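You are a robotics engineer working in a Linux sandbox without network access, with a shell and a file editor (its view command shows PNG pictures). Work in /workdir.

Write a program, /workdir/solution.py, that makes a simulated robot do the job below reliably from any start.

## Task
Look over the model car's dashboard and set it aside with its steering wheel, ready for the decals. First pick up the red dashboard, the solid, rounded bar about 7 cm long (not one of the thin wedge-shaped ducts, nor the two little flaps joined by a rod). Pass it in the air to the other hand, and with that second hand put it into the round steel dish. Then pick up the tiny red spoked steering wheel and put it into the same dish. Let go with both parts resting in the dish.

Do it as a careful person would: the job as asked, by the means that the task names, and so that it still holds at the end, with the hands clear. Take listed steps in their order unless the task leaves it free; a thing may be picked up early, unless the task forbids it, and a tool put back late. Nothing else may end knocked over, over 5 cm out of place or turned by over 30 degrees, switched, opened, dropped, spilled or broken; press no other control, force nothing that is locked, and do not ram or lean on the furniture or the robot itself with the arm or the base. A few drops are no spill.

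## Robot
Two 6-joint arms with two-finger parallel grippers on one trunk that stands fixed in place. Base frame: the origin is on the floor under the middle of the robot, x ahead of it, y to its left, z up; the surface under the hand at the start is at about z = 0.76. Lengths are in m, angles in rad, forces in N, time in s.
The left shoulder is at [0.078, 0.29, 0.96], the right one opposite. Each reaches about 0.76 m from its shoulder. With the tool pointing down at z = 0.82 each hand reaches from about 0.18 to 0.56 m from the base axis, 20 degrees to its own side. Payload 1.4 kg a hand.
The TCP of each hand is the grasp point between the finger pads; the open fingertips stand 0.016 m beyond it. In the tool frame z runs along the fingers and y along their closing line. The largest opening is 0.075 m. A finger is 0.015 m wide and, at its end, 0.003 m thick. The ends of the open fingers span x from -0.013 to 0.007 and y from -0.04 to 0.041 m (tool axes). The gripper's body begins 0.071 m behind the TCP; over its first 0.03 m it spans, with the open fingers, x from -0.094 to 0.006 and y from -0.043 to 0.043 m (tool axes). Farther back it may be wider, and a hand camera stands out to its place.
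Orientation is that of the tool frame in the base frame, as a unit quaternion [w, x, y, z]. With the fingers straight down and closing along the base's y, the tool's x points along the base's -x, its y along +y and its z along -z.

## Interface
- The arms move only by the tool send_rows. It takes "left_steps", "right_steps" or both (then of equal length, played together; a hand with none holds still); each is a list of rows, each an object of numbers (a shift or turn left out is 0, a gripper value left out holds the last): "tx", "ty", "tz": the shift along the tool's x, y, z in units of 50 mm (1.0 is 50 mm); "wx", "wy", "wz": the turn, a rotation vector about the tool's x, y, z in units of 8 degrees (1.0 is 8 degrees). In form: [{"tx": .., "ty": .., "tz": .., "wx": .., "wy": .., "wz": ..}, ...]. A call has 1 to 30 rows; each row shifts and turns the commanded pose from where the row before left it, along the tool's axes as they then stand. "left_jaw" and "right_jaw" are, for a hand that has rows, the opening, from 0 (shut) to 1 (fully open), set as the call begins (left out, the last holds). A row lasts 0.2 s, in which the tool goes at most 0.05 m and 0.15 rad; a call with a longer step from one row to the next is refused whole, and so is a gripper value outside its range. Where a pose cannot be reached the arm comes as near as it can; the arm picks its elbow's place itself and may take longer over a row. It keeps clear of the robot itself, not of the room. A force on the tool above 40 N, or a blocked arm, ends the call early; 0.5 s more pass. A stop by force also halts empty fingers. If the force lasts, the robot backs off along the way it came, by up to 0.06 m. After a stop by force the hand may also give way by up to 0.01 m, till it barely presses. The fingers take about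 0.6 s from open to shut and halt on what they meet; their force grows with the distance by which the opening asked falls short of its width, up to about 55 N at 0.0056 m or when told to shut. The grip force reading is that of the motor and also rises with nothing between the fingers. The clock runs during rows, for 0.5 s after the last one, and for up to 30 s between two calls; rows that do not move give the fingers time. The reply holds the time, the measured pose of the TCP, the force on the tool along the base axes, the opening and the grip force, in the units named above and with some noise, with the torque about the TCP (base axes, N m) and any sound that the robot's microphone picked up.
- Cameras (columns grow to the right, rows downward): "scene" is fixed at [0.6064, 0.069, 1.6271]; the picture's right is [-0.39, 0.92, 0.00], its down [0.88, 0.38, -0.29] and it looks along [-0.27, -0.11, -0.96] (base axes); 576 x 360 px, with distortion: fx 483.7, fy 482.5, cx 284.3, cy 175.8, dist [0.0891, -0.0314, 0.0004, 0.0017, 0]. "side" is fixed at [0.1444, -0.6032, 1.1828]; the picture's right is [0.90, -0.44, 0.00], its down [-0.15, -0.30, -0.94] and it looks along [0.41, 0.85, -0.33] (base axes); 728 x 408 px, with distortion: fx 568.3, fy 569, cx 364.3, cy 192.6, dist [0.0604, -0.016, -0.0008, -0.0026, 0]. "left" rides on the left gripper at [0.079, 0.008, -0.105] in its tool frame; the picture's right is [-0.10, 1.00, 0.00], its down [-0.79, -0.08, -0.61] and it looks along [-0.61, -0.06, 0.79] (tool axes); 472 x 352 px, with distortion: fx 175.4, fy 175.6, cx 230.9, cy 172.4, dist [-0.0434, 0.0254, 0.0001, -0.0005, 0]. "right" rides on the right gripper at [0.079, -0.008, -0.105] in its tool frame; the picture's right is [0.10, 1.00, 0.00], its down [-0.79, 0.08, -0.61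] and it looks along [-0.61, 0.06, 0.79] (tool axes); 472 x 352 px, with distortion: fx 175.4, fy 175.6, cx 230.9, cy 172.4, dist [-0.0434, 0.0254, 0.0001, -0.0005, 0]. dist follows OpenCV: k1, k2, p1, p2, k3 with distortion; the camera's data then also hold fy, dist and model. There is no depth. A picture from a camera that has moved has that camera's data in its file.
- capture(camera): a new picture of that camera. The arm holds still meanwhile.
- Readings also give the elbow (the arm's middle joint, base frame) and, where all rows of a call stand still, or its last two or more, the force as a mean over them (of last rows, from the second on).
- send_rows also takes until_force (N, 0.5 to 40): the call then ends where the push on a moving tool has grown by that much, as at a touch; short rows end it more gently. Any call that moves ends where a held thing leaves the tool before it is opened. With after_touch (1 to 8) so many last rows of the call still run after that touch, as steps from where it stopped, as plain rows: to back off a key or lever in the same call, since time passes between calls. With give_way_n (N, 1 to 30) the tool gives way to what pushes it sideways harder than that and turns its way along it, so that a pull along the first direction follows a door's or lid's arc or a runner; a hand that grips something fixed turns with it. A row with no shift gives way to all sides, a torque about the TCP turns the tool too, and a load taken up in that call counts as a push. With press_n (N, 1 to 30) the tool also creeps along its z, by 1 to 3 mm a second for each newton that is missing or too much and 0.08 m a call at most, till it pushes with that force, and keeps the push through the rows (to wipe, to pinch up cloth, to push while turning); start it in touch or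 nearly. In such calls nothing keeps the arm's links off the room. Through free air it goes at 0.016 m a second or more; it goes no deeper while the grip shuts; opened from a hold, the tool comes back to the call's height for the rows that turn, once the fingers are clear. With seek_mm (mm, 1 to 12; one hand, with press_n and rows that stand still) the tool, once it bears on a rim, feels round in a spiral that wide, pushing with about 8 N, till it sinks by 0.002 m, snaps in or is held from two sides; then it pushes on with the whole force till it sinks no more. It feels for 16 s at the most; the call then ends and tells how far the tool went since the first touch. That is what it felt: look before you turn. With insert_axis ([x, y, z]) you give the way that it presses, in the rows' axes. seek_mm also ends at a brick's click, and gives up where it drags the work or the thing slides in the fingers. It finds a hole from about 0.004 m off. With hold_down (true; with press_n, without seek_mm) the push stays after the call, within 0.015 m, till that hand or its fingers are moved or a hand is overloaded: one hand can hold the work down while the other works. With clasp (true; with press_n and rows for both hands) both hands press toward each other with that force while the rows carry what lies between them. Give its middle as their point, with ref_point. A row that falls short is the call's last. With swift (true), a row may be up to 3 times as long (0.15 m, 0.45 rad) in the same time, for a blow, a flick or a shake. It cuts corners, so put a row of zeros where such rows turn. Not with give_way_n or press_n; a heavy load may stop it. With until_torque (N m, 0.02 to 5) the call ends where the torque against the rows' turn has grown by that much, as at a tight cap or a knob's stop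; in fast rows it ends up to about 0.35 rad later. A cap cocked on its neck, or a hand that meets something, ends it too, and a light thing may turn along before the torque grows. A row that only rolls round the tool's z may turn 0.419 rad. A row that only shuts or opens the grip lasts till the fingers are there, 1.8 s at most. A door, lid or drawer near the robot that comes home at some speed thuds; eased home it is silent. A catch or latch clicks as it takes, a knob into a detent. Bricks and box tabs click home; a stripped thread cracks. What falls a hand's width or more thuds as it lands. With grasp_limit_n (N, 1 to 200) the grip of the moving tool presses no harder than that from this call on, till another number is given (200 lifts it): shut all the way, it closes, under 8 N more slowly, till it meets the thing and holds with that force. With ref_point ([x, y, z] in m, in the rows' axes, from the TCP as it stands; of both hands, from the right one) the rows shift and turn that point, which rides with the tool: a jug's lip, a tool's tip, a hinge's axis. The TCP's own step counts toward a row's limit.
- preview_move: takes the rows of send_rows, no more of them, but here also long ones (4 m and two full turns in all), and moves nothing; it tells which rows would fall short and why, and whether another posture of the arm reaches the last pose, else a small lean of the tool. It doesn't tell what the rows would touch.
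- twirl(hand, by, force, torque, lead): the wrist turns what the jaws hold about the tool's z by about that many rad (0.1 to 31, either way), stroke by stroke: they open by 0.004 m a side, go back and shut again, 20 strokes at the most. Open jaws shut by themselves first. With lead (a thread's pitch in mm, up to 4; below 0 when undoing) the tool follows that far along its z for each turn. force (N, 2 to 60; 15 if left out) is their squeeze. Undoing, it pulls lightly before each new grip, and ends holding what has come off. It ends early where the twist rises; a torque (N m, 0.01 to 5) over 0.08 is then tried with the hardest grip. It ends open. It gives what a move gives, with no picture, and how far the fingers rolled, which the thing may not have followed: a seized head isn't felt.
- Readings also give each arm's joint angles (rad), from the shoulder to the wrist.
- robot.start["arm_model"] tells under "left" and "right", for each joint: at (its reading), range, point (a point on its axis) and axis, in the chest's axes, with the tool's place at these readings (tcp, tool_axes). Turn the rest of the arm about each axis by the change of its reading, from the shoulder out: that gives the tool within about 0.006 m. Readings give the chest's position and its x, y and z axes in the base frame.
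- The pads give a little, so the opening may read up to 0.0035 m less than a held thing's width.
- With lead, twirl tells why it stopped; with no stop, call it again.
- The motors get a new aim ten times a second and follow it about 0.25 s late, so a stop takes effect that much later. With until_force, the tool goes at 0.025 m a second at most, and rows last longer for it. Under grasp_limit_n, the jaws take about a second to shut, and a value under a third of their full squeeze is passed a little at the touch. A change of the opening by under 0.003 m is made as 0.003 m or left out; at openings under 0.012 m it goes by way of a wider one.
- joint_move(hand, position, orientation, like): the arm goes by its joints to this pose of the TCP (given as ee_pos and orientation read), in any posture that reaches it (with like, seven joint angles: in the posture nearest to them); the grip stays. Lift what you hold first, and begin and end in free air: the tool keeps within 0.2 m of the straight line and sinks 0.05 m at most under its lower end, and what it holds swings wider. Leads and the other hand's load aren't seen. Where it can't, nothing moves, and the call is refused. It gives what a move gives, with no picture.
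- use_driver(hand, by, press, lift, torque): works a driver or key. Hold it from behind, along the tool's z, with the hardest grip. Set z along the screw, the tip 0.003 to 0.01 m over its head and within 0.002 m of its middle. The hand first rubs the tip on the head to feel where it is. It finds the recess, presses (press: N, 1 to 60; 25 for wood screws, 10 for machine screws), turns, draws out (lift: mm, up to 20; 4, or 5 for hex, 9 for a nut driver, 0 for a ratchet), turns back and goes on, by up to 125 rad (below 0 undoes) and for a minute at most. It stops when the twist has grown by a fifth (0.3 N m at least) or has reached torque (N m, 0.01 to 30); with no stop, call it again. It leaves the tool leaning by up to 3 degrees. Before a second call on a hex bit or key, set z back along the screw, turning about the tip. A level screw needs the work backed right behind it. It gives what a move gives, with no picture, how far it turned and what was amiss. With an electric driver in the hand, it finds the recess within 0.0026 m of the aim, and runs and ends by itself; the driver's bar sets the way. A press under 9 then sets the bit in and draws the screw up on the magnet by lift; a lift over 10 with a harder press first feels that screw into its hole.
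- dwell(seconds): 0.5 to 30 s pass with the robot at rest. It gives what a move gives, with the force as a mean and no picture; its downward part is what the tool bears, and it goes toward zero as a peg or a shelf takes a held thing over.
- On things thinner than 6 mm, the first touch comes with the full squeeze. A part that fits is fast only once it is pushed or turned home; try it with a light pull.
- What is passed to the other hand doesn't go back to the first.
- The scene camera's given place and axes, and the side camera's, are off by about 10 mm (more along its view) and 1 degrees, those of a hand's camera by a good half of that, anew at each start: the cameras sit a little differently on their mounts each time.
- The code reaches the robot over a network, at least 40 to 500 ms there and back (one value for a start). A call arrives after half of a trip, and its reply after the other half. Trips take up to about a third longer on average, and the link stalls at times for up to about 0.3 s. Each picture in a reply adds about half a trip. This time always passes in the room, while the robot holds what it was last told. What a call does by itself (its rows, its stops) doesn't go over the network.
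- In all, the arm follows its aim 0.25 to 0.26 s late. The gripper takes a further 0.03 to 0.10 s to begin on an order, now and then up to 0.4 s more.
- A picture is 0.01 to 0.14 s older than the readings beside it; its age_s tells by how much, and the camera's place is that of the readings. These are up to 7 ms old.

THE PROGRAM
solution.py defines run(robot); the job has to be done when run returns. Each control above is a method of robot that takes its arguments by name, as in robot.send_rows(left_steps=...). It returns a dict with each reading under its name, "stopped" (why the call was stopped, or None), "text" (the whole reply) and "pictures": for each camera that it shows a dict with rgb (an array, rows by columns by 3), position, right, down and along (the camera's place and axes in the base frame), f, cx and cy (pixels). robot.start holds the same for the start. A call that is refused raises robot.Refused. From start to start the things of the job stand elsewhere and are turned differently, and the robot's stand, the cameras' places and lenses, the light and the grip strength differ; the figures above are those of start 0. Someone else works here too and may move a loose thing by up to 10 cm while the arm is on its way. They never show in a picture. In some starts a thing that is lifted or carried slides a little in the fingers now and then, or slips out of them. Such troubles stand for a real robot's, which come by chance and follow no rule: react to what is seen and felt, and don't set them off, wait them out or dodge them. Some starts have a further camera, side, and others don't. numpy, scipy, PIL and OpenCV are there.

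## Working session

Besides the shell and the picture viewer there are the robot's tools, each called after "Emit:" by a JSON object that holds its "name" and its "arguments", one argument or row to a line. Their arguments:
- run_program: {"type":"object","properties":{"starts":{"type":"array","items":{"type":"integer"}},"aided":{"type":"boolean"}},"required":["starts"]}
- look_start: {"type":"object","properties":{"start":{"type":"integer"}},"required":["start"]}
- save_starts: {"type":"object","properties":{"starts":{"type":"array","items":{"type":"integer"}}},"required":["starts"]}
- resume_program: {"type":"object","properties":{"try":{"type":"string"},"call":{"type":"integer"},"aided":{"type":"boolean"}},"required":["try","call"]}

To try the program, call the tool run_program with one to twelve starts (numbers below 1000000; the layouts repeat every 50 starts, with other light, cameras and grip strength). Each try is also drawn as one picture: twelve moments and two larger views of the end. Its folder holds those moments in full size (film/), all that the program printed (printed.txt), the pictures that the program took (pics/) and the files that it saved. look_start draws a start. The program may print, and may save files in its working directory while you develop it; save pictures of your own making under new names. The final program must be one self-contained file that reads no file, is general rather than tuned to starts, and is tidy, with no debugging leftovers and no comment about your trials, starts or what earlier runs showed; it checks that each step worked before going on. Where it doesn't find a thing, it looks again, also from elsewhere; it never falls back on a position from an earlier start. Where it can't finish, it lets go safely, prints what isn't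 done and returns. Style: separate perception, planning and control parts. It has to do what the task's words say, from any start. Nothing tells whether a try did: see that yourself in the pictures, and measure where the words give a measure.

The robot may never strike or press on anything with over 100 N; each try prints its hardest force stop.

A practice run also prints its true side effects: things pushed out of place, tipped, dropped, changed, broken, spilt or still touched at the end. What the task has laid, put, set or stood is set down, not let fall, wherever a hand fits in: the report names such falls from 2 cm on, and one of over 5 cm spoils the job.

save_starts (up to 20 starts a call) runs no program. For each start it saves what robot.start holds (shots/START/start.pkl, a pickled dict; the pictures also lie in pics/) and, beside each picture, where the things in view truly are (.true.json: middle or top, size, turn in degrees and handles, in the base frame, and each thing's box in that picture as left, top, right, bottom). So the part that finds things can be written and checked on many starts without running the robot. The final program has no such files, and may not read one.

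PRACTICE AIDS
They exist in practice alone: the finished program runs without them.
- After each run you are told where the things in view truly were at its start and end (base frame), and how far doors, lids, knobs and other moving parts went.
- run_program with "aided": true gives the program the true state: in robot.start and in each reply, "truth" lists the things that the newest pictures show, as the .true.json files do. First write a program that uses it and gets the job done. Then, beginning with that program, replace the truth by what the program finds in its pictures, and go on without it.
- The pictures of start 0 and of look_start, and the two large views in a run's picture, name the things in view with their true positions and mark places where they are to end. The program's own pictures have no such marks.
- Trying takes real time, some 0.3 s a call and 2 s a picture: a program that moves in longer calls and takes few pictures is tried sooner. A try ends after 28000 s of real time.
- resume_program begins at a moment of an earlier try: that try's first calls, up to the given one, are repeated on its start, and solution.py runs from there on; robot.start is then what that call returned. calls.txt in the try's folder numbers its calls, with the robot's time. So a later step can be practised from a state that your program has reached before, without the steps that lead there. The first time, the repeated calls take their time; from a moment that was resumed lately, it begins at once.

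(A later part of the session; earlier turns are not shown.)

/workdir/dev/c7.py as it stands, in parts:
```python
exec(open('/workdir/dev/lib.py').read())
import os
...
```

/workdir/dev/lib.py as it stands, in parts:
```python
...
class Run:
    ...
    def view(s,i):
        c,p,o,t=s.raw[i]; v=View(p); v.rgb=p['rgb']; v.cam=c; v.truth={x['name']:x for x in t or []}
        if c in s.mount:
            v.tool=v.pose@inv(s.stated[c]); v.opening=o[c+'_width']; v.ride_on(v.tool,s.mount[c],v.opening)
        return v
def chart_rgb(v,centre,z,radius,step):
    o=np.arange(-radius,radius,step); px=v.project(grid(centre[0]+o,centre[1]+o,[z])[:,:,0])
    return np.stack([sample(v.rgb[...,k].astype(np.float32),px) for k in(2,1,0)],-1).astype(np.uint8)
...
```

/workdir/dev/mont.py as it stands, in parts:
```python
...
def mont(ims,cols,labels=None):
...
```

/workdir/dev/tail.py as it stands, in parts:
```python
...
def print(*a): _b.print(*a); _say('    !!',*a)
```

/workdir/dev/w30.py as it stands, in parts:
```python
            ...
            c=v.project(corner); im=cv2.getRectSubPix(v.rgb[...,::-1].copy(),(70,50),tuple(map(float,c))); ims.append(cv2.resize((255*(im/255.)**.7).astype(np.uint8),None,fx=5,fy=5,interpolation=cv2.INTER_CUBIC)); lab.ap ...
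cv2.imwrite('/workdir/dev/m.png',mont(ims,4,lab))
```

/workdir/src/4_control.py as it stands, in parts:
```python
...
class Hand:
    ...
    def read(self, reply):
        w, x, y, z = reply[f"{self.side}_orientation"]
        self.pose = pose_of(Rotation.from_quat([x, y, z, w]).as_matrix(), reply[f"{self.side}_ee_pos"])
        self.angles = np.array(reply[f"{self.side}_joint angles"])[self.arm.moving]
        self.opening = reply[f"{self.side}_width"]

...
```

```bash
cd /workdir && cat dev/tr.py; python dev/tr.py 022_start101 0 110 | cut -c1-260
```

```text
import sys,re
# tr.py RUN FROM TO [grep]
L=open(f'runs/{sys.argv[1]}/trace.txt').read().split('\n'); a,b=int(sys.argv[2]),int(sys.argv[3]); n=0; out=[]
for l in L:
    if l[:1].isdigit(): n=int(l.split()[0])
    l=l.replace('>follow','')
    if not a<=n<=b or 'clutter_around' in l or '>holds' in l and 'stopped' not in l and 'grip' not in l: continue
    l=re.sub(r"\('dashboard', ","D",l); l=re.sub(r"\('arts dish', ","S",l); l=re.sub(r"\('ing wheel', ","W",l)
    l=re.sub(r'(Grasp\(.*?\]\]).*\)\), ([-\d.]+), \[.*',r'\1 cost \2',l); l=re.sub(r' -?\d+ L16 mis[\d.]+','',l)
    l=re.sub(r' +',' ',l).replace('[ ','[').replace(', ',' ').replace('. ',' ').replace('.]',']').replace('.0 ',' ')
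    l=re.sub(r'^(\d+) [\d.]+ (\S*>)?',r'\1 ',l); l=re.sub(r' g [\d.]+ *$','',l)
    if 'creep' not in l: l=re.sub(r' F \[.*?\]','',l)
    if out and len(l.split())>2 and l[:1].isdigit() and out[-1][:1].isdigit() and l.split()[1:3]==out[-1].split()[1:3] and 'stopped' not in out[-1] and len(sys.argv)<6: out.pop()
    if len(sys.argv)<5 or re.search(sys.argv[4],l): out.append(l[:190])
print('\n'.join(out))
1 set_opening l 1 [[319.8 92.9 969.4] ypr[180 0 -179]] w 25.3
2 left [D[505 44 765] -57 0) S[593 -28 768] 94 0) W[536 -117 762] -136 0)]
 fit_fingers ([[0.6 6 3.9] ypr[-0 0 1]] 0.9714)
 calibrate_mount ([[72.5 7.5 -105.3] ypr[95 -0 -37]] 0.9714)
3 set_opening r 1 [[310 -123.9 993 ] ypr[-180 0 -180]] w 25.1
4 right [D[505 44 765] -57 0) S[593 -28 768] 94 0) W[536 -117 762] -136 0)]
 fit_fingers ([[-2.2 1.9 2.6] ypr[-0 -0 1]] 0.9200)
 calibrate_mount ([[75.1 -8.7 -103.8] ypr[84 -0 -37]] 0.9200)
6 travel l 6 [[246.8 418.9 948.8] ypr[-180 -0 180]] w 25.3
8 travel r 5 [[247.7 -419.6 948.8] ypr[180 -1 -180]] w 25.1
9 scene [D[505 44 765] -57 0) S[593 -28 768] 94 0) W[536 -117 762] -136 0)]
 find_dishes (Dish([0.613 -0.06 0.777]))
10 scene [D[505 44 765] -57 0) S[593 -28 768] 94 0) W[536 -117 762] -136 0)]
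 find_dashboards (Part([523.9 10.9] -54 L67 mis0.6 up[-0 -0]))
 plan_dashboard_grasp Grasp([[526.7 9.7 777 ] ypr[126 25 180]] cost 2.7587
 plan_release ([[596 -43.4 783 ] ypr[-54 8 -145]] 6.2218)
 relay_cost 8.9805
 plan_dashboard_grasp Grasp([[522.7 10.1 781.1] ypr[-54 0 -164]] cost 6.2859
 plan_release ([[593.9 -72 781.9] ypr[44 8 140]] 6.2879)
 relay_cost 12.5738
 plan_dashboard_grasp Grasp([[526.7 9.7 777 ] ypr[126 25 180]] cost 2.7587
12 travel l 10 [[526.7 11.1 836.6] ypr[126 25 180]] w 25.3
13 set_opening l 1 [[526.9 9.6 836.7] ypr[126 25 -180]] w 75
14 left [D[505 44 765] -57 0) S[593 -28 768] 94 0) W[536 -117 762] -136 0)]
 find_dashboards (Part([510.8 30.8] -56 L71 mis0.5 up[-0 -0]))
 plan_dashboard_grasp Grasp([[514.4 28.5 777.1] ypr[124 20 180]] cost 1.6714
16 travel l 6 [[515.9 27 838.1] ypr[124 20 180]] w 75
17 set_opening l 1 [[515.9 27.1 838.1] ypr[124 20 180]] w 75
18 left [D[505 44 765] -57 0) S[593 -28 768] 94 0) W[536 -117 762] -136 0)]
 find_dashboards (Part([512.6 34.1] -56 L71 mis0.6 up[-0 -0]))
 plan_dashboard_grasp Grasp([[516.2 31.9 777.1] ypr[124 20 180]] cost 1.3131
21 travel l 5 [[516.1 31.8 796.1] ypr[124 20 -180]] w 75
22 set_opening l 1 [[516.2 32 795.8] ypr[124 20 -180]] w 37
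23 left [D[541 98 765] -68 0) S[593 -28 768] 94 0) W[536 -117 762] -136 0)]
 find_dashboards (Part([549.7 83.4] -69 L70 mis0.7 up[-0 -0]))
25 travel l 6 [[516.4 32.1 836.8] ypr[124 20 -180]] w 37
26 set_opening l 1 [[517.2 31.8 837.1] ypr[124 20 180]] w 75
27 left [D[541 98 765] -68 0) S[593 -28 768] 94 0) W[536 -117 762] -136 0)]
 find_dashboards (Part([551.9 85.7] -69 L71 mis0.8 up[-0 -0]))
 plan_dashboard_grasp Grasp([[553 83 778.5] ypr[117 25 176]] cost 3.3777
29 travel l 6 [[552.8 83.6 836.9] ypr[117 25 175]] w 75
30 set_opening l 1 [[552.8 83.6 836.9] ypr[117 25 175]] w 75
31 left [D[541 98 765] -68 0) S[593 -28 768] 94 0) W[536 -117 762] -136 0)]
 find_dashboards (Part([549.4 89.5] -67 L70 mis0.6 up[-0 -0]))
 plan_dashboard_grasp Grasp([[551.6 87.5 777 ] ypr[121 25 180]] cost 2.6752
32 travel l 9 [[549.7 88 796.9] ypr[120 25 180]] w 75
33 set_opening l 1 [[549.5 88.7 795.8] ypr[120 25 -180]] w 36
34 left [D[541 98 765] -68 0) S[593 -28 768] 94 0) W[536 -117 762] -136 0)]
 find_dashboards (Part([545.5 89.2] -68 L72 mis1.2 up[-0 -0]))
48 creep l 6 [[550.9 85.7 783.6] ypr[120 26 179]] F [-4.9 2.4 0.8] w 36
49 left [D[541 98 765] -68 0) S[593 -28 768] 94 0) W[536 -117 762] -136 0)]
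 find_dashboards (Part([539.6 97.6] -66 L61 mis4.9 up[-0 -0]))
51 rise l 6 [[550.8 85.7 817.2] ypr[120 26 179]] w 36
52 travel l 8 [[536.9 96.1 802.4] ypr[121 25 -180]] w 36
53 set_opening l 1 [[536.9 96.1 802.5] ypr[121 25 -180]] w 36
54 left [D[541 98 765] -68 0) S[593 -28 768] 94 0) W[536 -117 762] -136 0)]
 find_dashboards (Part([543.4 95.6] -68 L67 mis0.6 up[-0 -0]))
57 travel l 5 [[542.3 97.5 802.7] ypr[120 25 -180]] w 36
58 set_opening l 1 [[542.3 97.5 802.7] ypr[120 25 -180]] w 36
59 left [D[541 98 765] -68 0) S[593 -28 768] 94 0) W[536 -117 762] -136 0)]
 find_dashboards (Part([542.1 95.6] -68 L67 mis0.7 up[-0 -0]))
71 creep l 7 [[541.1 97.1 794.2] ypr[121 25 -180]] F [-1.9 0.3 -0.4] w 36
72 left [D[541 98 765] -68 0) S[593 -28 768] 94 0) W[536 -117 762] -136 0)]
 find_dashboards (Part([535.5 107 ] -68 L59 mis6.5 up[-0 -0]))
74 rise l 6 [[542.3 97.4 818.7] ypr[120 25 180]] w 36
76 travel l 6 [[531.9 111.1 814.4] ypr[120 25 180]] w 36
77 set_opening l 1 [[532 111.1 814.5] ypr[120 25 180]] w 36
78 left [D[541 98 765] -68 0) S[593 -28 768] 94 0) W[536 -117 762] -136 0)]
 find_dashboards (Part([537.8 108.6] -68 L60 mis4.7 up[-0 -0]) Part([588.5 52.5] 120 L62 mis8.9 up[-0 -0]))
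97 creep l 6 [[535.4 112.3 781.8] ypr[120 26 179]] F [-2.9 -0.2 1.6] w 36
98 left [D[541 98 765] -68 0) S[593 -28 768] 94 0) W[536 -117 762] -136 0)]
 find_dashboards (Part([541 95.3] -69 L70 mis1.2 up[-0 -0]) Part([581.8 68.6] 120 L72 mis9.2 up[-0 -0]))
100 travel l 6 [[539.7 97.6 841.7] ypr[121 25 180]] w 36
101 set_opening l 1 [[539.6 97.7 841.7] ypr[121 25 180]] w 75
102 left [D[541 98 765] -68 0) S[593 -28 768] 94 0) W[536 -117 762] -136 0)]
 find_dashboards (Part([546.4 92.1] -68 L68 mis0.3 up[-0 -0]))
 plan_dashboard_grasp Grasp([[548.6 90 781.4] ypr[120 25 180]] cost 7.4775
104 travel l 6 [[542.4 96.3 800 ] ypr[120 25 -180]] w 75
105 set_opening l 1 [[542.9 95.5 799.4] ypr[120 25 -180]] w 36
106 left [D[541 98 765] -68 0) S[593 -28 768] 94 0) W[536 -117 762] -136 0)]
 find_dashboards (Part([542.6 93.3] -68 L68 mis0.6 up[-0 -0]))
 !! Setback: the fingers could not be set around the part.
108 rise l 6 [[545.4 94.8 817.4] ypr[119 25 180]] w 36
110 travel l 7 [[248.8 419.5 949.4] ypr[180 -0 180]] w 36
```

```bash
cd /workdir && cat dev/mont.py; cat > dev/v.py <<'E'
exec(open('/workdir/dev/lib.py').read())
R=Run('runs/'+sys.argv[1]); ims=[]
for i in map(int,sys.argv[2:]):
    v=R.view(i); im=np.ascontiguousarray(v.rgb[...,::-1]); im=cv2.resize(im,(472,352)); cv2.putText(im,str(i),(5,20),0,.7,(0,255,255),2); ims.append(im)
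while len(ims)%3: ims.append(0*ims[0])
cv2.imwrite('dev/m.png',np.vstack([np.hstack(ims[i:i+3]) for i in range(0,len(ims),3)]))
E
python dev/v.py 022_start101 31 34 49 54 59 72 78 98 102; python dev/tr.py 022_start101 110 330 | cut -c1-200 | head -120
```

```text
import sys,cv2,numpy as np
def mont(ims,cols,labels=None):
    h=max(i.shape[0] for i in ims); w=max(i.shape[1] for i in ims)
    rows=(len(ims)+cols-1)//cols
    M=np.zeros((rows*h,cols*w,3),np.uint8)
    for k,i in enumerate(ims):
        i=i.copy()
        if labels: cv2.putText(i,str(labels[k]),(3,14),cv2.FONT_HERSHEY_SIMPLEX,0.5,(0,255,255),1)
        M[k//cols*h:k//cols*h+i.shape[0],k%cols*w:k%cols*w+i.shape[1]]=i
    return M
if __name__=='__main__':
    out=sys.argv[1]; cols=int(sys.argv[2]); sc=float(sys.argv[3]); fs=sys.argv[4:]
    ims=[cv2.resize(cv2.imread(f),None,fx=sc,fy=sc,interpolation=cv2.INTER_CUBIC if sc>1 else cv2.INTER_AREA) for f in fs]
    cv2.imwrite(out,mont(ims,cols,[f.replace('shots/','').replace('pics/','').replace('.png','')[-28:] for f in fs]))
110 travel l 7 [[248.8 419.5 949.4] ypr[180 -0 180]] w 36
111 scene [D[541 98 765] -68 0) S[593 -28 768] 94 0) W[536 -117 762] -136 0)]
 find_dashboards (Part([559.8 65.8] -67 L67 mis0.6 up[-0 -0]) Part([762.1 186 ] -43 L59 mis6.5 up[-0 -0]))
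 plan_dashboard_grasp Grasp([[561.7 64.9 776.9] ypr[113 30 180]] cost 3.4705
 plan_release ([[596.5 -40.7 784.4] ypr[-56 9 -155]] 6.8291)
 relay_cost 10.2996
 plan_dashboard_grasp Grasp([[557.5 61.3 782.8] ypr[-69 33 -156]] cost 15.1566
 plan_release ([[591.1 -72.8 785.3] ypr[40 11 139]] 8.1708)
 relay_cost 23.3274
 plan_dashboard_grasp Grasp([[561.7 64.9 776.9] ypr[113 30 180]] cost 3.4705
113 travel l 9 [[561.6 65.8 838.3] ypr[113 30 180]] w 36
114 set_opening l 1 [[561.6 65.7 838.4] ypr[113 30 180]] w 75
115 left [D[541 98 765] -68 0) S[593 -28 768] 94 0) W[536 -117 762] -136 0)]
 find_dashboards (Part([547.3 87.4] -68 L70 mis0.5 up[-0 -0]))
 plan_dashboard_grasp Grasp([[549.9 85.5 777 ] ypr[112 25 180]] cost 7.1875
118 travel l 6 [[549.1 86 835.4] ypr[112 25 180]] w 75
119 set_opening l 1 [[549.2 86 835.5] ypr[112 25 180]] w 75
120 left [D[541 98 765] -68 0) S[593 -28 768] 94 0) W[536 -117 762] -136 0)]
 find_dashboards (Part([548.8 90.5] -67 L70 mis0.5 up[-0 -0]))
 plan_dashboard_grasp Grasp([[551.4 88.7 777 ] ypr[113 25 180]] cost 7.0638
122 travel l 6 [[550 89.7 795.3] ypr[113 25 -180]] w 75
123 set_opening l 1 [[550.9 89.8 795.6] ypr[113 25 -180]] w 37
124 left [D[541 98 765] -68 0) S[593 -28 768] 94 0) W[536 -117 762] -136 0)]
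 find_dashboards (Part([544.7 90.5] -68 L70 mis0.9 up[-0 -0]))
135 creep l 7 [[547.3 88.9 786.2] ypr[113 25 -180]] F [-1.5 1.1 -1.1] w 37
136 left [D[541 98 765] -68 0) S[593 -28 768] 94 0) W[536 -117 762] -136 0)]
 find_dashboards (Part([540.6 98.4] -68 L64 mis1.7 up[-0 -0]))
139 travel l 5 [[543.2 99.2 808.1] ypr[112 25 180]] w 37
140 set_opening l 1 [[543.2 99.2 808.2] ypr[112 25 180]] w 37
141 left [D[541 98 765] -68 0) S[593 -28 768] 94 0) W[536 -117 762] -136 0)]
 find_dashboards (Part([543 99.5] -68 L65 mis1.2 up[-0 -0]))
156 creep l 7 [[543.2 100.8 793.8] ypr[112 26 179]] F [-3.8 1.2 -0.3] w 37
157 left [D[541 98 765] -68 0) S[593 -28 768] 94 0) W[536 -117 762] -136 0)]
 find_dashboards (Part([538.1 109.3] -68 L60 mis5.8 up[-0 -0]))
160 travel l 5 [[537.5 113.1 816.3] ypr[112 25 180]] w 37
161 set_opening l 1 [[537.5 113.2 816.3] ypr[112 25 180]] w 37
162 left [D[541 98 765] -68 0) S[593 -28 768] 94 0) W[536 -117 762] -136 0)]
 find_dashboards (Part([540 109.9] -68 L60 mis4.7 up[-0 -0]))
180 creep l 6 [[537.3 114.4 781.7] ypr[112 25 180]] F [-0.9 0 1.6] w 37
181 left [D[541 98 765] -68 0) S[593 -28 768] 94 0) W[536 -117 762] -136 0)]
 find_dashboards (Part([541.1 97.5] -69 L68 mis0.8 up[-0 -0]))
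183 travel l 6 [[539.4 101.1 840.6] ypr[113 25 -180]] w 37
184 set_opening l 1 [[539.5 101 840.7] ypr[113 25 -180]] w 75
185 left [D[541 98 765] -68 0) S[593 -28 768] 94 0) W[536 -117 762] -136 0)]
 find_dashboards (Part([546.1 93.2] -68 L67 mis0.3 up[-0 -0]))
 plan_dashboard_grasp Grasp([[548.7 91.3 781.7] ypr[112 25 180]] cost 6.9358
187 travel l 5 [[545 96.8 801.4] ypr[112 25 180]] w 75
188 set_opening l 1 [[545.4 96.9 802.1] ypr[112 25 180]] w 36
189 left [D[541 98 765] -68 0) S[593 -28 768] 94 0) W[536 -117 762] -136 0)]
 find_dashboards (Part([542.9 94 ] -68 L67 mis0.6 up[-0 -0]))
199 creep l 7 [[540 98.7 793.3] ypr[112 25 -180]] F [0.2 -0.6 -1.1] w 36
200 left [D[541 98 765] -68 0) S[593 -28 768] 94 0) W[536 -117 762] -136 0)]
 find_dashboards (Part([537.4 107.4] -69 L60 mis6.7 up[-0 -0]))
202 rise l 6 [[541.5 98.7 819.7] ypr[112 25 180]] w 36
204 travel l 6 [[533.6 115 812 ] ypr[112 25 -180]] w 36
205 set_opening l 1 [[533.6 115.1 812.1] ypr[112 25 -180]] w 36
206 left [D[541 98 765] -68 0) S[593 -28 768] 94 0) W[536 -117 762] -136 0)]
 find_dashboards (Part([539.8 109.7] -68 L61 mis4.1 up[-0 -0]))
209 travel l 6 [[538.7 117.3 813.8] ypr[112 25 -180]] w 36
210 set_opening l 1 [[538.8 117.4 813.8] ypr[112 25 180]] w 36
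211 left [D[541 98 765] -68 0) S[593 -28 768] 94 0) W[536 -117 762] -136 0)]
 find_dashboards (Part([539.3 111 ] -68 L60 mis5 up[-0 -0]))
226 creep l 6 [[538.8 117.7 782.2] ypr[112 25 -180]] F [-5.4 1.4 1.8] w 36
227 left [D[541 98 765] -68 0) S[593 -28 768] 94 0) W[536 -117 762] -136 0)]
 find_dashboards (Part([540.4 99.6] -69 L67 mis1.2 up[-0 -0]))
 !! Setback: the fingers could not be set around the part.
229 rise l 6 [[539.2 117.9 818.5] ypr[112 25 -180]] w 36
231 travel l 6 [[248.3 419.1 948.1] ypr[180 -0 -180]] w 36
232 scene [D[541 98 765] -68 0) S[593 -28 768] 94 0) W[536 -117 762] -136 0)]
 find_dashboards (Part([559.9 65.8] -67 L67 mis0.7 up[-0 -0]))
 plan_dashboard_grasp Grasp([[561.7 64.9 776.9] ypr[113 30 180]] cost 3.4767
 plan_release ([[596.5 -40.7 784.4] ypr[-56 9 -155]] 6.8314)
 relay_cost 10.3081
 plan_dashboard_grasp Grasp([[557.3 61.2 782.8] ypr[-70 33 -156]] cost 15.1203
 plan_release ([[591.2 -73 785.2] ypr[40 11 139]] 8.2221)
 relay_cost 23.3425
 plan_dashboard_grasp Grasp([[561.7 64.9 776.9] ypr[113 30 180]] cost 3.4767
234 travel l 9 [[561.3 65.6 838.7] ypr[113 30 180]] w 36
235 set_opening l 1 [[561.4 65.3 838.7] ypr[113 30 180]] w 75
236 left [D[541 98 765] -68 0) S[593 -28 768] 94 0) W[536 -117 762] -136 0)]
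 find_dashboards (Part([547.1 87.3] -68 L70 mis0.5 up[-0 -0]))
 plan_dashboard_grasp Grasp([[549.7 85.5 777 ] ypr[112 25 180]] cost 7.2750
240 travel l 6 [[548.8 86.1 835.2] ypr[112 25 180]] w 75
241 set_opening l 1 [[548.8 86.1 835.3] ypr[112 25 180]] w 75
242 left [D[541 98 765] -68 0) S[593 -28 768] 94 0) W[536 -117 762] -136 0)]
 find_dashboards (Part([548.7 90.8] -68 L70 mis0.5 up[-0 -0]))
 plan_dashboard_grasp Grasp([[551.3 89 777 ] ypr[112 25 180]] cost 6.8921
244 travel l 6 [[551 90 795.6] ypr[112 25 -180]] w 75
245 set_opening l 1 [[551 89.6 795.7] ypr[112 25 -180]] w 36
246 left [D[541 98 765] -68 0) S[593 -28 768] 94 0) W[536 -117 762] -136 0)]
 find_dashboards (Part([544.5 89.5] -68 L70 mis1.1 up[-0 -0]))
255 creep l 6 [[549.9 87.3 783 ] ypr[112 26 180]] F [5 -1 1.9] w 36
256 left [D[541 98 765] -68 0) S[593 -28 768] 94 0) W[536 -117 762] -136 0)]
 find_dashboards (Part([540.8 94.3] -68 L66 mis1.1 up[-0 -0]))
257 travel l 8 [[539.7 93.9 800.5] ypr[112 25 -180]] w 36
258 set_opening l 1 [[539.7 93.9 800.5] ypr[112 25 -180]] w 36
259 left [D[541 98 765] -68 0) S[593 -28 768] 94 0) W[536 -117 762] -136 0)]
 find_dashboards (Part([543.5 95.1] -68 L67 mis0.5 up[-0 -0]))
272 creep l 6 [[543.8 95.3 782.8] ypr[112 26 179]] F [-0.2 -0.8 2.3] w 35.8
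273 left [D[541 98 765] -68 0) S[593 -28 768] 94 0) W[536 -117 762] -136 0)]
 find_dashboards (Part([541.3 96.1] -69 L67 mis1.2 up[-0 -0]))
274 set_opening l 1 [[544.4 95.4 782.8] ypr[112 26 179]] w 14.9
275 holds l 2 [[544.3 95.4 782.7] ypr[112 26 179]] w 14.9
276 rise l 9 [[546.3 96.1 789.4] ypr[112 26 179]] w 14.7 g 0 stopped in row 4 (left hand): the force on the tool passed its limit at 40 N (the readings are from after the stop); the commande
 !! Setback: stopped in row 4 (left hand): the force on the tool passed its limit at 40 N (the readings are from after the stop); the commanded pose is now the measured one.
277 holds l 2 [[546.4 95.4 789.4] ypr[112 26 179]] w 14.7
 plan_handover ([[418.9 44 829.4] ypr[148 17 -132]] 1.0000)
279 rise l 6 [[546.7 95.2 818.6] ypr[112 26 179]] w 14.7
280 travel l 20 [[418.2 44.3 827.2] ypr[148 17 -133]] w 14.7
281 set_opening r 1 [[249.7 -420.6 948.7] ypr[180 -0 180]] w 34.1
284 take_bar r 6 [[358.4 29.4 864.4] ypr[-50 0 -135]] w 34.1
286 left [D[539 98 765] -68 0) S[593 -28 768] 94 0) W[536 -117 762] -136 0)]
287 right [D[539 98 765] -68 0) S[593 -28 768] 94 0) W[536 -117 762] -136 0)]
 fit_fingers ([[-10.1 8 -8.1] ypr[-2 2 7]] 0.7300)
 locate_other_hand [[344.7 30.6 865.2] ypr[-49 -2 -128]]
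 measure_held_bar None
288 take_bar r 12 [[387.8 40.2 839.4] ypr[-51 3 -142]] w 34.1
290 left [D[539 98 765] -68 0) S[593 -28 768] 94 0) W[536 -117 762] -136 0)]
291 right [D[539 98 765] -68 0) S[593 -28 768] 94 0) W[536 -117 762] -136 0)]
 fit_fingers ([[-10.9 6.4 -7.2] ypr[-2 1 8]] 0.8033)
```

View /workdir/dev/m.png

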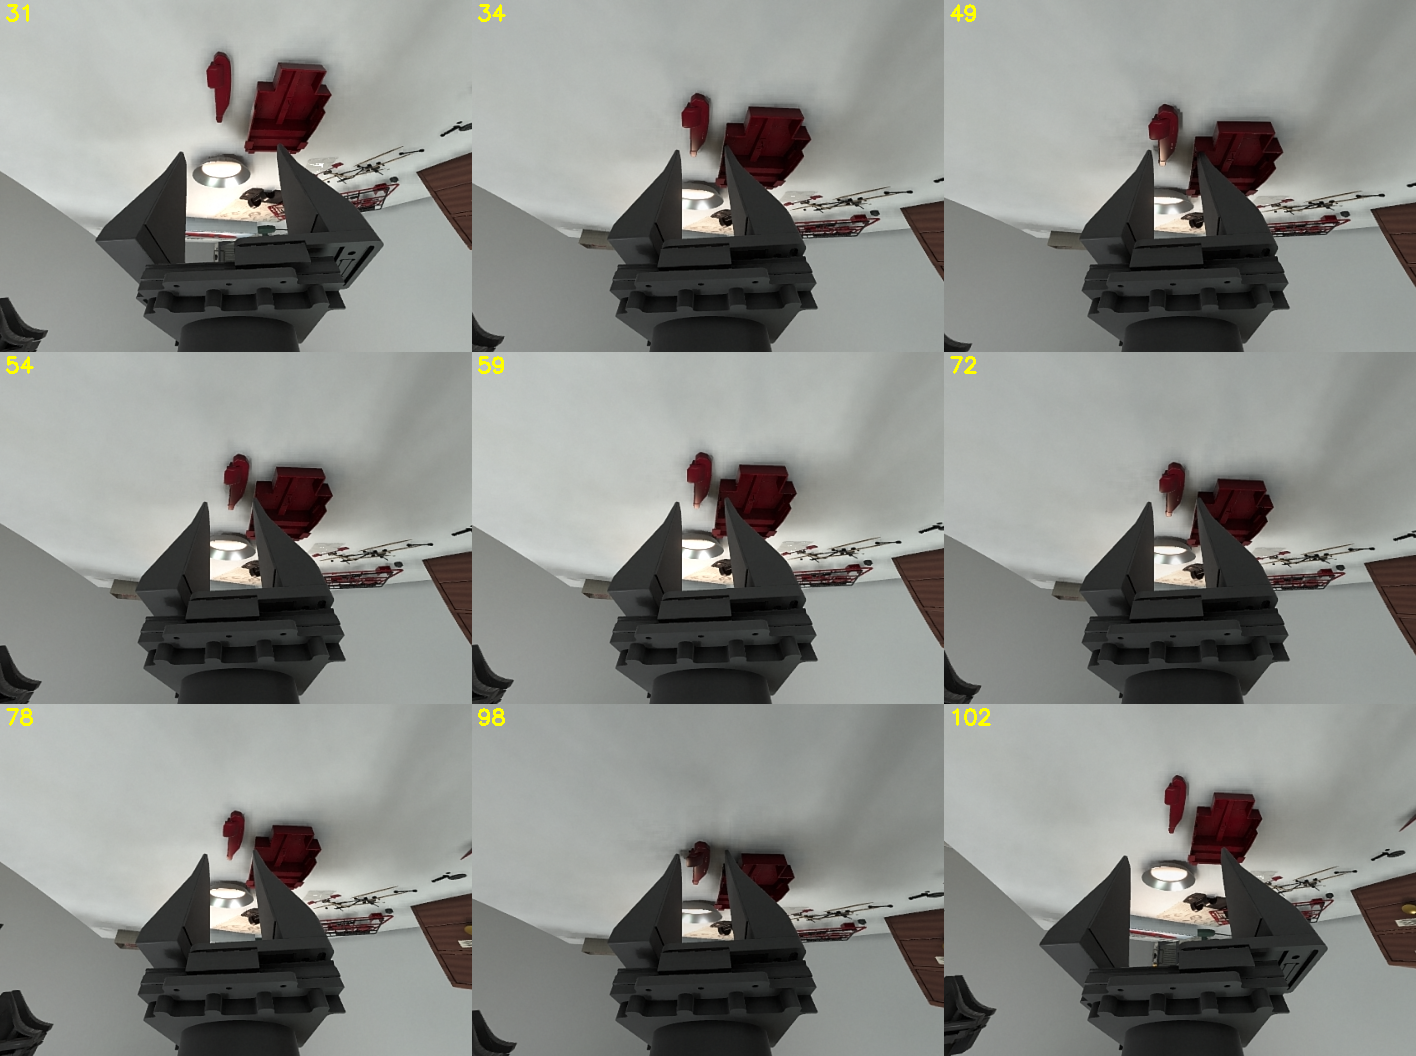

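```bash
cd /workdir && python dev/tr.py 022_start101 288 400 | cut -c1-200 | head -50; grep -n "^27[3-9] \|^280 " runs/022_start101/trace.txt | cut -c1-330; python dev/v.py 022_start101 256 259 273 286 287 291
```

```text
288 take_bar r 12 [[387.8 40.2 839.4] ypr[-51 3 -142]] w 34.1
290 left [D[539 98 765] -68 0) S[593 -28 768] 94 0) W[536 -117 762] -136 0)]
291 right [D[539 98 765] -68 0) S[593 -28 768] 94 0) W[536 -117 762] -136 0)]
 fit_fingers ([[-10.9 6.4 -7.2] ypr[-2 1 8]] 0.8033)
 locate_other_hand [[375.5 43.3 842.1] ypr[-50 1 -134]]
 measure_held_bar None
300 creep r 5 [[400.5 51.4 817.7] ypr[-51 3 -143]] F [-2.3 -3.1 1.4] w 34.1
302 left [D[539 98 765] -68 0) S[593 -28 768] 94 0) W[536 -117 762] -136 0)]
303 right [D[539 98 765] -68 0) S[593 -28 768] 94 0) W[536 -117 762] -136 0)]
 fit_fingers ([[-9.7 4.9 -7.5] ypr[-3 -1 7]] 0.8153)
 locate_other_hand [[389.7 54.4 821.3] ypr[-48 1 -136]]
304 set_opening r 1 [[402.4 54.1 818.8] ypr[-51 3 -143]] w 0
305 holds r 2 [[402.4 54.1 818.8] ypr[-51 3 -143]] w 0
306 set_opening r 1 [[403.5 54.8 819.6] ypr[-51 3 -143]] w 33.9
307 draw_back r 11 [[379 32 866.5] ypr[-51 3 -143]] w 33.9
309 travel r 11 [[249.9 -420.8 947.3] ypr[180 -0 -180]] w 33.9
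311 travel l 25 [[397 240 813] ypr[180 -1 -180]] w 14.7
329 creep l 6 [[394.5 240.3 775.4] ypr[-180 -2 180]] F [4.6 0 0.4] w 14.7
330 set_opening l 1 [[394.8 233.4 776.1] ypr[-180 -2 -178]] w 36.6
332 rise l 6 [[394.4 235.3 816.1] ypr[-180 -2 -179]] w 36.8
333 travel l 26 [[249.7 418 948.3] ypr[180 -0 -180]] w 36.8
 !! Setback: the fingers shut on nothing.
334 scene [D[539 98 765] -68 0) S[593 -28 768] 94 0) W[536 -117 762] -136 0)]
 find_dashboards ()
335 set_opening l 1 [[250.2 418.2 949.5] ypr[180 -0 -180]] w 74.9
336 travel l 26 [[398.9 151.8 887.1] ypr[160 9 180]] w 74.9
337 left [D[539 98 765] -68 0) S[593 -28 768] 94 0) W[536 -117 762] -136 0)]
 find_dashboards ()
338 travel l 25 [[458.6 20.4 886.1] ypr[145 10 -180]] w 74.9
339 left [D[539 98 765] -68 0) S[593 -28 768] 94 0) W[536 -117 762] -136 0)]
 find_dashboards ()
340 travel l 28 [[298.7 49.7 887.4] ypr[135 9 -180]] w 74.9
341 left [D[539 98 765] -68 0) S[593 -28 768] 94 0) W[536 -117 762] -136 0)]
 find_dashboards ()
342 travel l 25 [[417.6 320.1 887.8] ypr[-175 10 179]] w 74.9
343 left [D[539 98 765] -68 0) S[593 -28 768] 94 0) W[536 -117 762] -136 0)]
 find_dashboards ()
344 travel l 21 [[249.7 420.4 949.6] ypr[-180 0 180]] w 74.9
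345 set_opening r 1 [[250.2 -421.1 948 ] ypr[179 -0 180]] w 74.7
346 travel r 26 [[398 -151.2 888.9] ypr[-160 9 180]] w 74.7
347 right [D[539 98 765] -68 0) S[593 -28 768] 94 0) W[536 -117 762] -136 0)]
 find_dashboards ()
348 travel r 25 [[462 -21.3 891.1] ypr[-145 10 -180]] w 74.7
349 right [D[539 98 765] -68 0) S[593 -28 768] 94 0) W[536 -117 762] -136 0)]
 find_dashboards ()
350 travel r 28 [[299.7 -50.6 888.6] ypr[-135 10 180]] w 74.7
351 right [D[539 98 765] -68 0) S[593 -28 768] 94 0) W[536 -117 762] -136 0)]
 find_dashboards ()
352 travel r 25 [[419.9 -320 889.2] ypr[175 10 -180]] w 74.7
353 right [D[539 98 765] -68 0) S[593 -28 768] 94 0) W[536 -117 762] -136 0)]
357:273 left [('dashboard', [541, 98, 765], -68.0, 0), ('arts dish', [593, -28, 768], 94.0, 0), ('ing wheel', [536, -117, 762], -136.0, 0)]
359:274 479.6 pick_up>grip>set_opening l 1 [[544.4  95.4 782.8] ypr[112.  26. 179.]] F [6.3, -0.9, 1.3] w 14.9 g 15.9  
360:275 480.7 pick_up>grip>check_hold>holds l 2 [[544.3  95.4 782.7] ypr[112.  26. 179.]] F [3.0, -0.9, 2.7] w 14.9 g 15.8  
361:276 482.0 pick_up>rise l 9 [[546.3  96.1 789.4] ypr[112.  26. 179.]] F [-0.9, 0.9, 0.0] w 14.7 g 0.0 stopped in row 4 (left hand): the force on the tool passed its limit at 40 N (the readings are from after the stop); the commanded pose is now the measured one 
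363:277 483.1 holds l 2 [[546.4  95.4 789.4] ypr[112.  26. 179.]] F [-1.7, -0.4, 0.2] w 14.7 g 0.0  
365:278 485.6 travel>rise l 8 [[542.9  97.1 810.7] ypr[112.  26. 179.]] F [-0.2, -0.1, -0.8] w 14.7 g 0.1  
366:279 487.5 travel>rise l 6 [[546.7  95.2 818.6] ypr[112.  26. 179.]] F [6.5, -1.8, -0.9] w 14.7 g 0.0  
367:280 492.2 travel l 20 [[418.2  44.3 827.2] ypr[ 148.   17. -133.]] F [4.1, -1.5, -0.9] w 14.7 g 0.0  
```

View /workdir/dev/m.png

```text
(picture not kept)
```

```bash
cd /workdir && cat > dev/v2.py <<'E'
exec(open('/workdir/dev/lib.py').read())
R=Run('runs/'+sys.argv[1]); ims=[]; c=np.array(eval(sys.argv[2])); rad=float(sys.argv[3])
for i in map(int,sys.argv[4:]):
    v=R.view(i); ims.append(np.ascontiguousarray(chart_rgb(v,c,.765,rad,rad/170)[::-1,::-1]))
cv2.imwrite('dev/m.png',mont(ims,4,sys.argv[4:]))
E
python dev/v2.py 022_start101 "(.57,.09)" .1 10 111 232 334 242 337 339 347; grep -n "Setback" runs/022_start52/trace.txt | head -2; python dev/tr.py 022_start52 30 85 | cut -c1-220
```

```text
125:    !! Setback: stopped in row 24 (right hand): the held thing left the tool; the commanded pose is now the measured one.
177:    !! Setback: the dashboard was not found.
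41 creep l 6 [[588.9 49.5 775.6] ypr[117 35 176]] F [-1.3 0.2 1.5] w 34.3
42 left [D[593 35 765] -71 0) S[625 -131 768] -137 0) W[573 -226 762] -145 0)]
 find_dashboards (Part([590.3 48.9] -69 L67 mis2.3 up[-0 -0]))
43 set_opening l 1 [[593.9 47.5 781 ] ypr[117 36 175]] w 7.8
44 holds l 2 [[593.9 47.5 780.7] ypr[117 36 175]] w 7.4
46 rise l 6 [[594.5 47.9 816.9] ypr[116 36 174]] w 7.4
48 holds l 2 [[594.5 47.9 817.1] ypr[116 36 174]] w 7.4
 plan_handover ([[418 -35.9 828.9] ypr[146 24 -129]] 1.0000)
49 travel l 20 [[418.3 -34.8 829.8] ypr[146 24 -129]] w 7.4
50 set_opening r 1 [[248.6 -421.3 951.3] ypr[180 0 -180]] w 33.9
53 take_bar r 6 [[355.4 -40 868.6] ypr[-56 -4 -135]] w 33.9
55 left [D[415 -49 815] -57 105) S[625 -131 768] -137 0) W[573 -226 762] -145 0)]
56 right [D[415 -49 815] -57 105) S[625 -131 768] -137 0) W[573 -226 762] -145 0)]
 fit_fingers ([[-22 -20.5 -10.1] ypr[-1 1 -3]] 0.6301)
 locate_other_hand [[346.8 -17.5 887.9] ypr[-55 -6 -138]]
 measure_held_bar ([[-2.3 -0.2 12.8] ypr[0 22 0]] 0.0150)
58 take_bar r 6 [[386.6 -60.9 823.1] ypr[-38 -21 -136]] w 33.9
60 left [D[414 -50 815] -57 105) S[625 -131 768] -137 0) W[573 -226 762] -145 0)]
61 right [D[414 -50 815] -57 105) S[625 -131 768] -137 0) W[573 -226 762] -145 0)]
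 fit_fingers ([[-7 -19.4 -20.6] ypr[2 -3 4]] 0.8136)
 locate_other_hand [[372.2 -52.6 846.4] ypr[-38 -17 -132]]
 measure_held_bar ([[2.1 -0.7 12.9] ypr[2 26 1]] 0.0150)
75 creep r 5 [[408.5 -36.7 797.2] ypr[-38 -21 -136]] F [-2.1 -1.7 2.2] w 33.9
77 left [D[413 -50 815] -57 105) S[625 -131 768] -137 0) W[573 -226 762] -145 0)]
78 right [D[413 -50 815] -57 105) S[625 -131 768] -137 0) W[573 -226 762] -145 0)]
 fit_fingers ([[-8.9 -19.7 -21 ] ypr[4 1 3]] 0.8641)
 locate_other_hand [[392.8 -26.9 820.2] ypr[-41 -19 -132]]
79 set_opening r 1 [[408.3 -36.8 795.4] ypr[-38 -21 -136]] w 17.5
80 holds r 2 [[408.3 -36.8 795.4] ypr[-38 -21 -136]] w 17.5
81 set_opening l 1 [[417.2 -35.9 830.5] ypr[146 24 -129]] w 23.4
82 holds r 2 [[408.5 -37.2 795.2] ypr[-38 -21 -137]] w 12.1
83 draw_back l 9 [[422.2 -11.9 841.6] ypr[146 24 -129]] w 23.4
85 holds r 2 [[408.7 -37.3 795.2] ypr[-38 -21 -137]] w 12.1
```

View /workdir/dev/m.png

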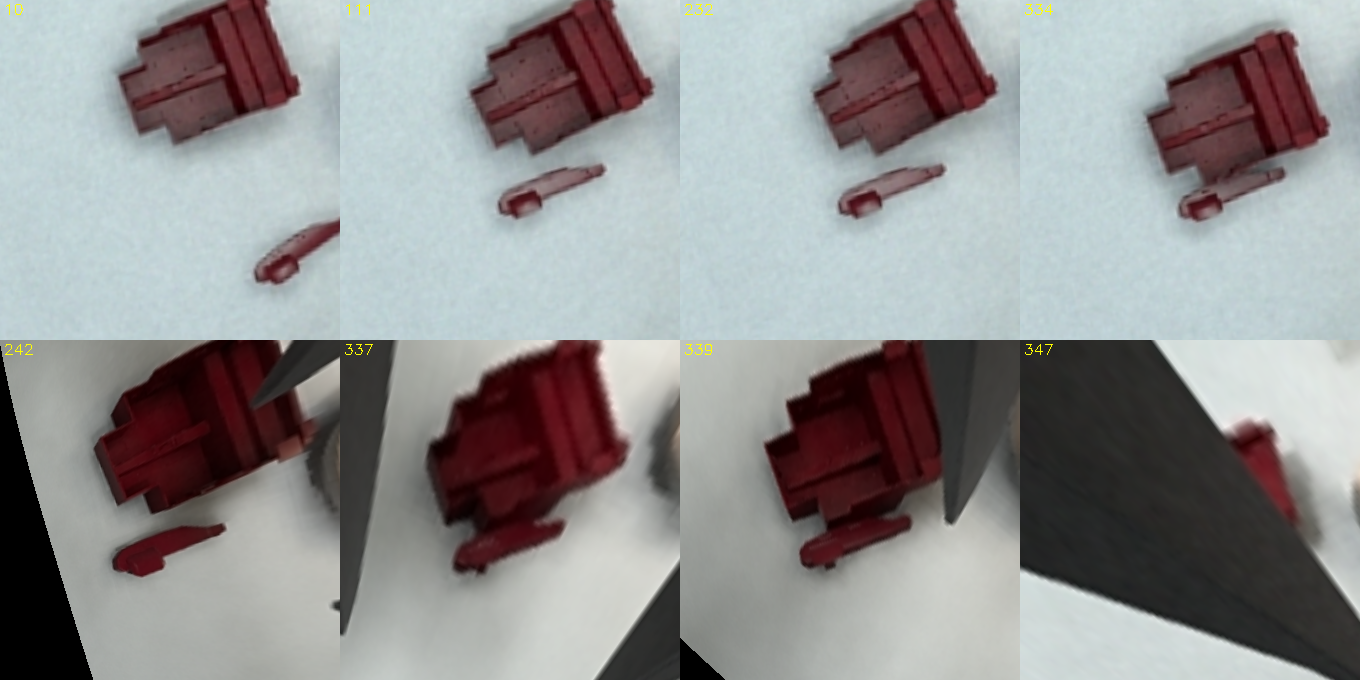

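```bash
cd /workdir && python dev/tr.py 022_start52 10 41 | cut -c1-200;  python dev/tr.py 022_start52 85 96 | cut -c1-250; cat > dev/moved.py <<'E'
import glob,re,os,numpy as np
seen={}
for f in sorted(glob.glob('/workdir/runs/*/trace.txt')):
    first={}; 
    for l in open(f):
        if 'grip>' in l and 'dashboard' in first: first['dashboard']=None
        if 'lay_in_dish>let_go' in l: first.setdefault('laid',1)
        if 'grip>' in l and 'laid' in first: first['ing wheel']=None
        for n,c,y in re.findall(r"\('(dashboard|arts dish|ing wheel)', \[(.*?)\], ([-\d.]+)",l):
            c=np.array(eval(c)); first.setdefault(n,c)
            if first[n] is not None and np.linalg.norm(c-first[n])>25:
                seen.setdefault((f.split('start')[1].split('/')[0],n),(f.split('/')[-2],first[n],c,y)); first[n]=None
    seen.setdefault((f.split('start')[1].split('/')[0],'x'),None)
print(len({k[0] for k in seen}))
for k,v in seen.items():
    if v: print(k,*v)
E
python dev/moved.py; python dev/v.py 022_start52 14 18 23 27 31 42
```

```text
11 travel l 12 [[547.7 -4.6 838.4] ypr[123 30 175]] w 24.6
12 set_opening l 1 [[547.6 -4.7 838.4] ypr[123 30 175]] w 74.9
13 left [D[552 -3 765] -57 0) S[625 -131 768] -137 0) W[573 -226 762] -145 0)]
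 find_dashboards (Part([546.7 5 ] -54 L63 mis1.9 up[-0 -0]))
 plan_dashboard_grasp Grasp([[548 4.1 778.2] ypr[123 30 175]] cost 2.6041
15 travel l 6 [[547.1 5.1 797.1] ypr[123 30 175]] w 74.9
16 set_opening l 1 [[547.1 5.1 797.1] ypr[123 30 175]] w 35.1
17 left [D[593 35 765] -71 0) S[625 -131 768] -137 0) W[573 -226 762] -145 0)]
 find_dashboards (Part([583.2 47.2] -70 L62 mis3.2 up[-0 -0]))
19 travel l 6 [[547.8 4.3 839.4] ypr[123 30 175]] w 35.1
20 set_opening l 1 [[547.8 4.1 839.5] ypr[123 30 175]] w 74.9
21 left [D[593 35 765] -71 0) S[625 -131 768] -137 0) W[573 -226 762] -145 0)]
 find_dashboards (Part([585.2 45 ] -69 L63 mis2.2 up[-0 -0]))
 plan_dashboard_grasp Grasp([[584.8 44.2 777.9] ypr[116 35 175]] cost 9.2333
23 travel l 6 [[586.1 44.2 840.3] ypr[115 35 174]] w 74.9
24 set_opening l 1 [[586.1 44.2 840.2] ypr[115 35 174]] w 74.9
25 left [D[593 35 765] -71 0) S[625 -131 768] -137 0) W[573 -226 762] -145 0)]
 find_dashboards (Part([588.5 46.4] -68 L64 mis1.8 up[-0 -0]))
 plan_dashboard_grasp Grasp([[588.7 45.8 777.9] ypr[117 35 175]] cost 4.9900
27 travel l 6 [[588.2 46.3 796.4] ypr[117 35 175]] w 74.9
28 set_opening l 1 [[588.7 46.2 794.6] ypr[117 35 175]] w 34.3
29 left [D[593 35 765] -71 0) S[625 -131 768] -137 0) W[573 -226 762] -145 0)]
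 find_dashboards (Part([589.2 50.2] -69 L64 mis2.9 up[-0 -0]))
41 creep l 6 [[588.9 49.5 775.6] ypr[117 35 176]] F [-1.3 0.2 1.5] w 34.3
85 holds r 2 [[408.7 -37.3 795.2] ypr[-38 -21 -137]] w 12.1
87 travel l 9 [[249.9 420.4 949.5] ypr[180 0 -180]] w 23.4
 plan_release ([[604.3 -110.3 785.3] ypr[-57 9 -160]] 8.2530)
88 rise r 9 [[409.5 -36.9 818.8] ypr[-38 -21 -136]] w 12.1
89 travel r 30 [[538 -85.3 822.6] ypr[-48 -1 -152]] w 0 g 45.2 stopped in row 24 (right hand): the held thing left the tool; the commanded pose is now the measured one 
 !! Setback: stopped in row 24 (right hand): the held thing left the tool; the commanded pose is now the measured one.
90 holds r 2 [[537.9 -85.3 822.5] ypr[-48 -1 -152]] w 0
91 travel r 24 [[592.1 -120.6 850.8] ypr[-64 -14 -164]] w 0
92 set_opening r 1 [[592.1 -120.8 850.4] ypr[-64 -14 -165]] w 74.9
93 right [D[772 -17 767] -100 12) S[625 -131 768] -137 0) W[573 -226 762] -145 0)]
 find_dishes (Dish([0.622 -0.145 0.777]))
 locate_dish Dish([0.6253 -0.1461 0.7728])
 survey_dish Contents([] False False)
 find_wheels (Part([571.3 -240.1] 90 L15 mis338.9 up[1 0]))
 wheels_beside ()
95 travel r 30 [[604.3 -160.5 845.7] ypr[93 -9 165]] w 74.9
96 set_opening r 1 [[604.3 -160.5 845.7] ypr[93 -9 165]] w 74.9
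63
('0', 'ing wheel') 008_start0 [491 -34 762] [577 -60 803] -119.0
('1', 'ing wheel') 008_start1 [ 536 -117  762] [ 482 -175  762] -137.0
('2', 'ing wheel') 008_start2 [ 573 -226  762] [ 603 -123  801] -66.0
('3', 'ing wheel') 008_start3 [ 505 -228  762] [568 -47 810] -20.0
('2', 'dashboard') 009_start2 [552  -3 765] [589  85 765] -67.0
('6', 'dashboard') 009_start6 [467 210 765] [425 291 765] -84.0
('10', 'dashboard') 010_start10 [452 204 765] [391 281 765] 60.0
('11', 'dashboard') 010_start11 [361 225 765] [332 298 765] 116.0
('14', 'dashboard') 010_start14 [423  21 765] [428  98 765] 39.0
('50', 'dashboard') 012_start50 [486  79 765] [445   1 765] 139.0
('53', 'dashboard') 012_start53 [429 166 765] [361 123 765] -147.0
('60', 'dashboard') 013_start60 [452 204 765] [461 105 765] 83.0
('63', 'dashboard') 013_start63 [498 152 765] [445 178 765] -2.0
('104', 'dashboard') 015_start104 [424 111 765] [482 170 765] -140.0
('107', 'ing wheel') 015_start107 [452  21 762] [412 -70 762] -127.0
('107', 'dashboard') 016_start107 [448 146 765] [449  69 765] -135.0
('23', 'ing wheel') 020_start23 [477 -14 762] [523 -55 762] -152.0
('70', 'ing wheel') 021_start70 [ 573 -221  762] [ 524 -271  762] 64.0
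('76', 'ing wheel') 021_start76 [ 364 -242  762] [ 296 -237  762] -45.0
('101', 'dashboard') 022_start101 [505  44 765] [541  98 765] -68.0
('52', 'dashboard') 022_start52 [552  -3 765] [593  35 765] -71.0Traceback (most recent call last):
  File "/workdir/dev/v.py", line 4, in <module>
    v=R.view(i); im=np.ascontiguousarray(v.rgb[...,::-1]); im=cv2.resize(im,(472,352)); cv2.putText(im,str(i),(5,20),0,.7,(0,255,255),2); ims.append(im)
  File "<string>", line 24, in view
KeyError: 14
```

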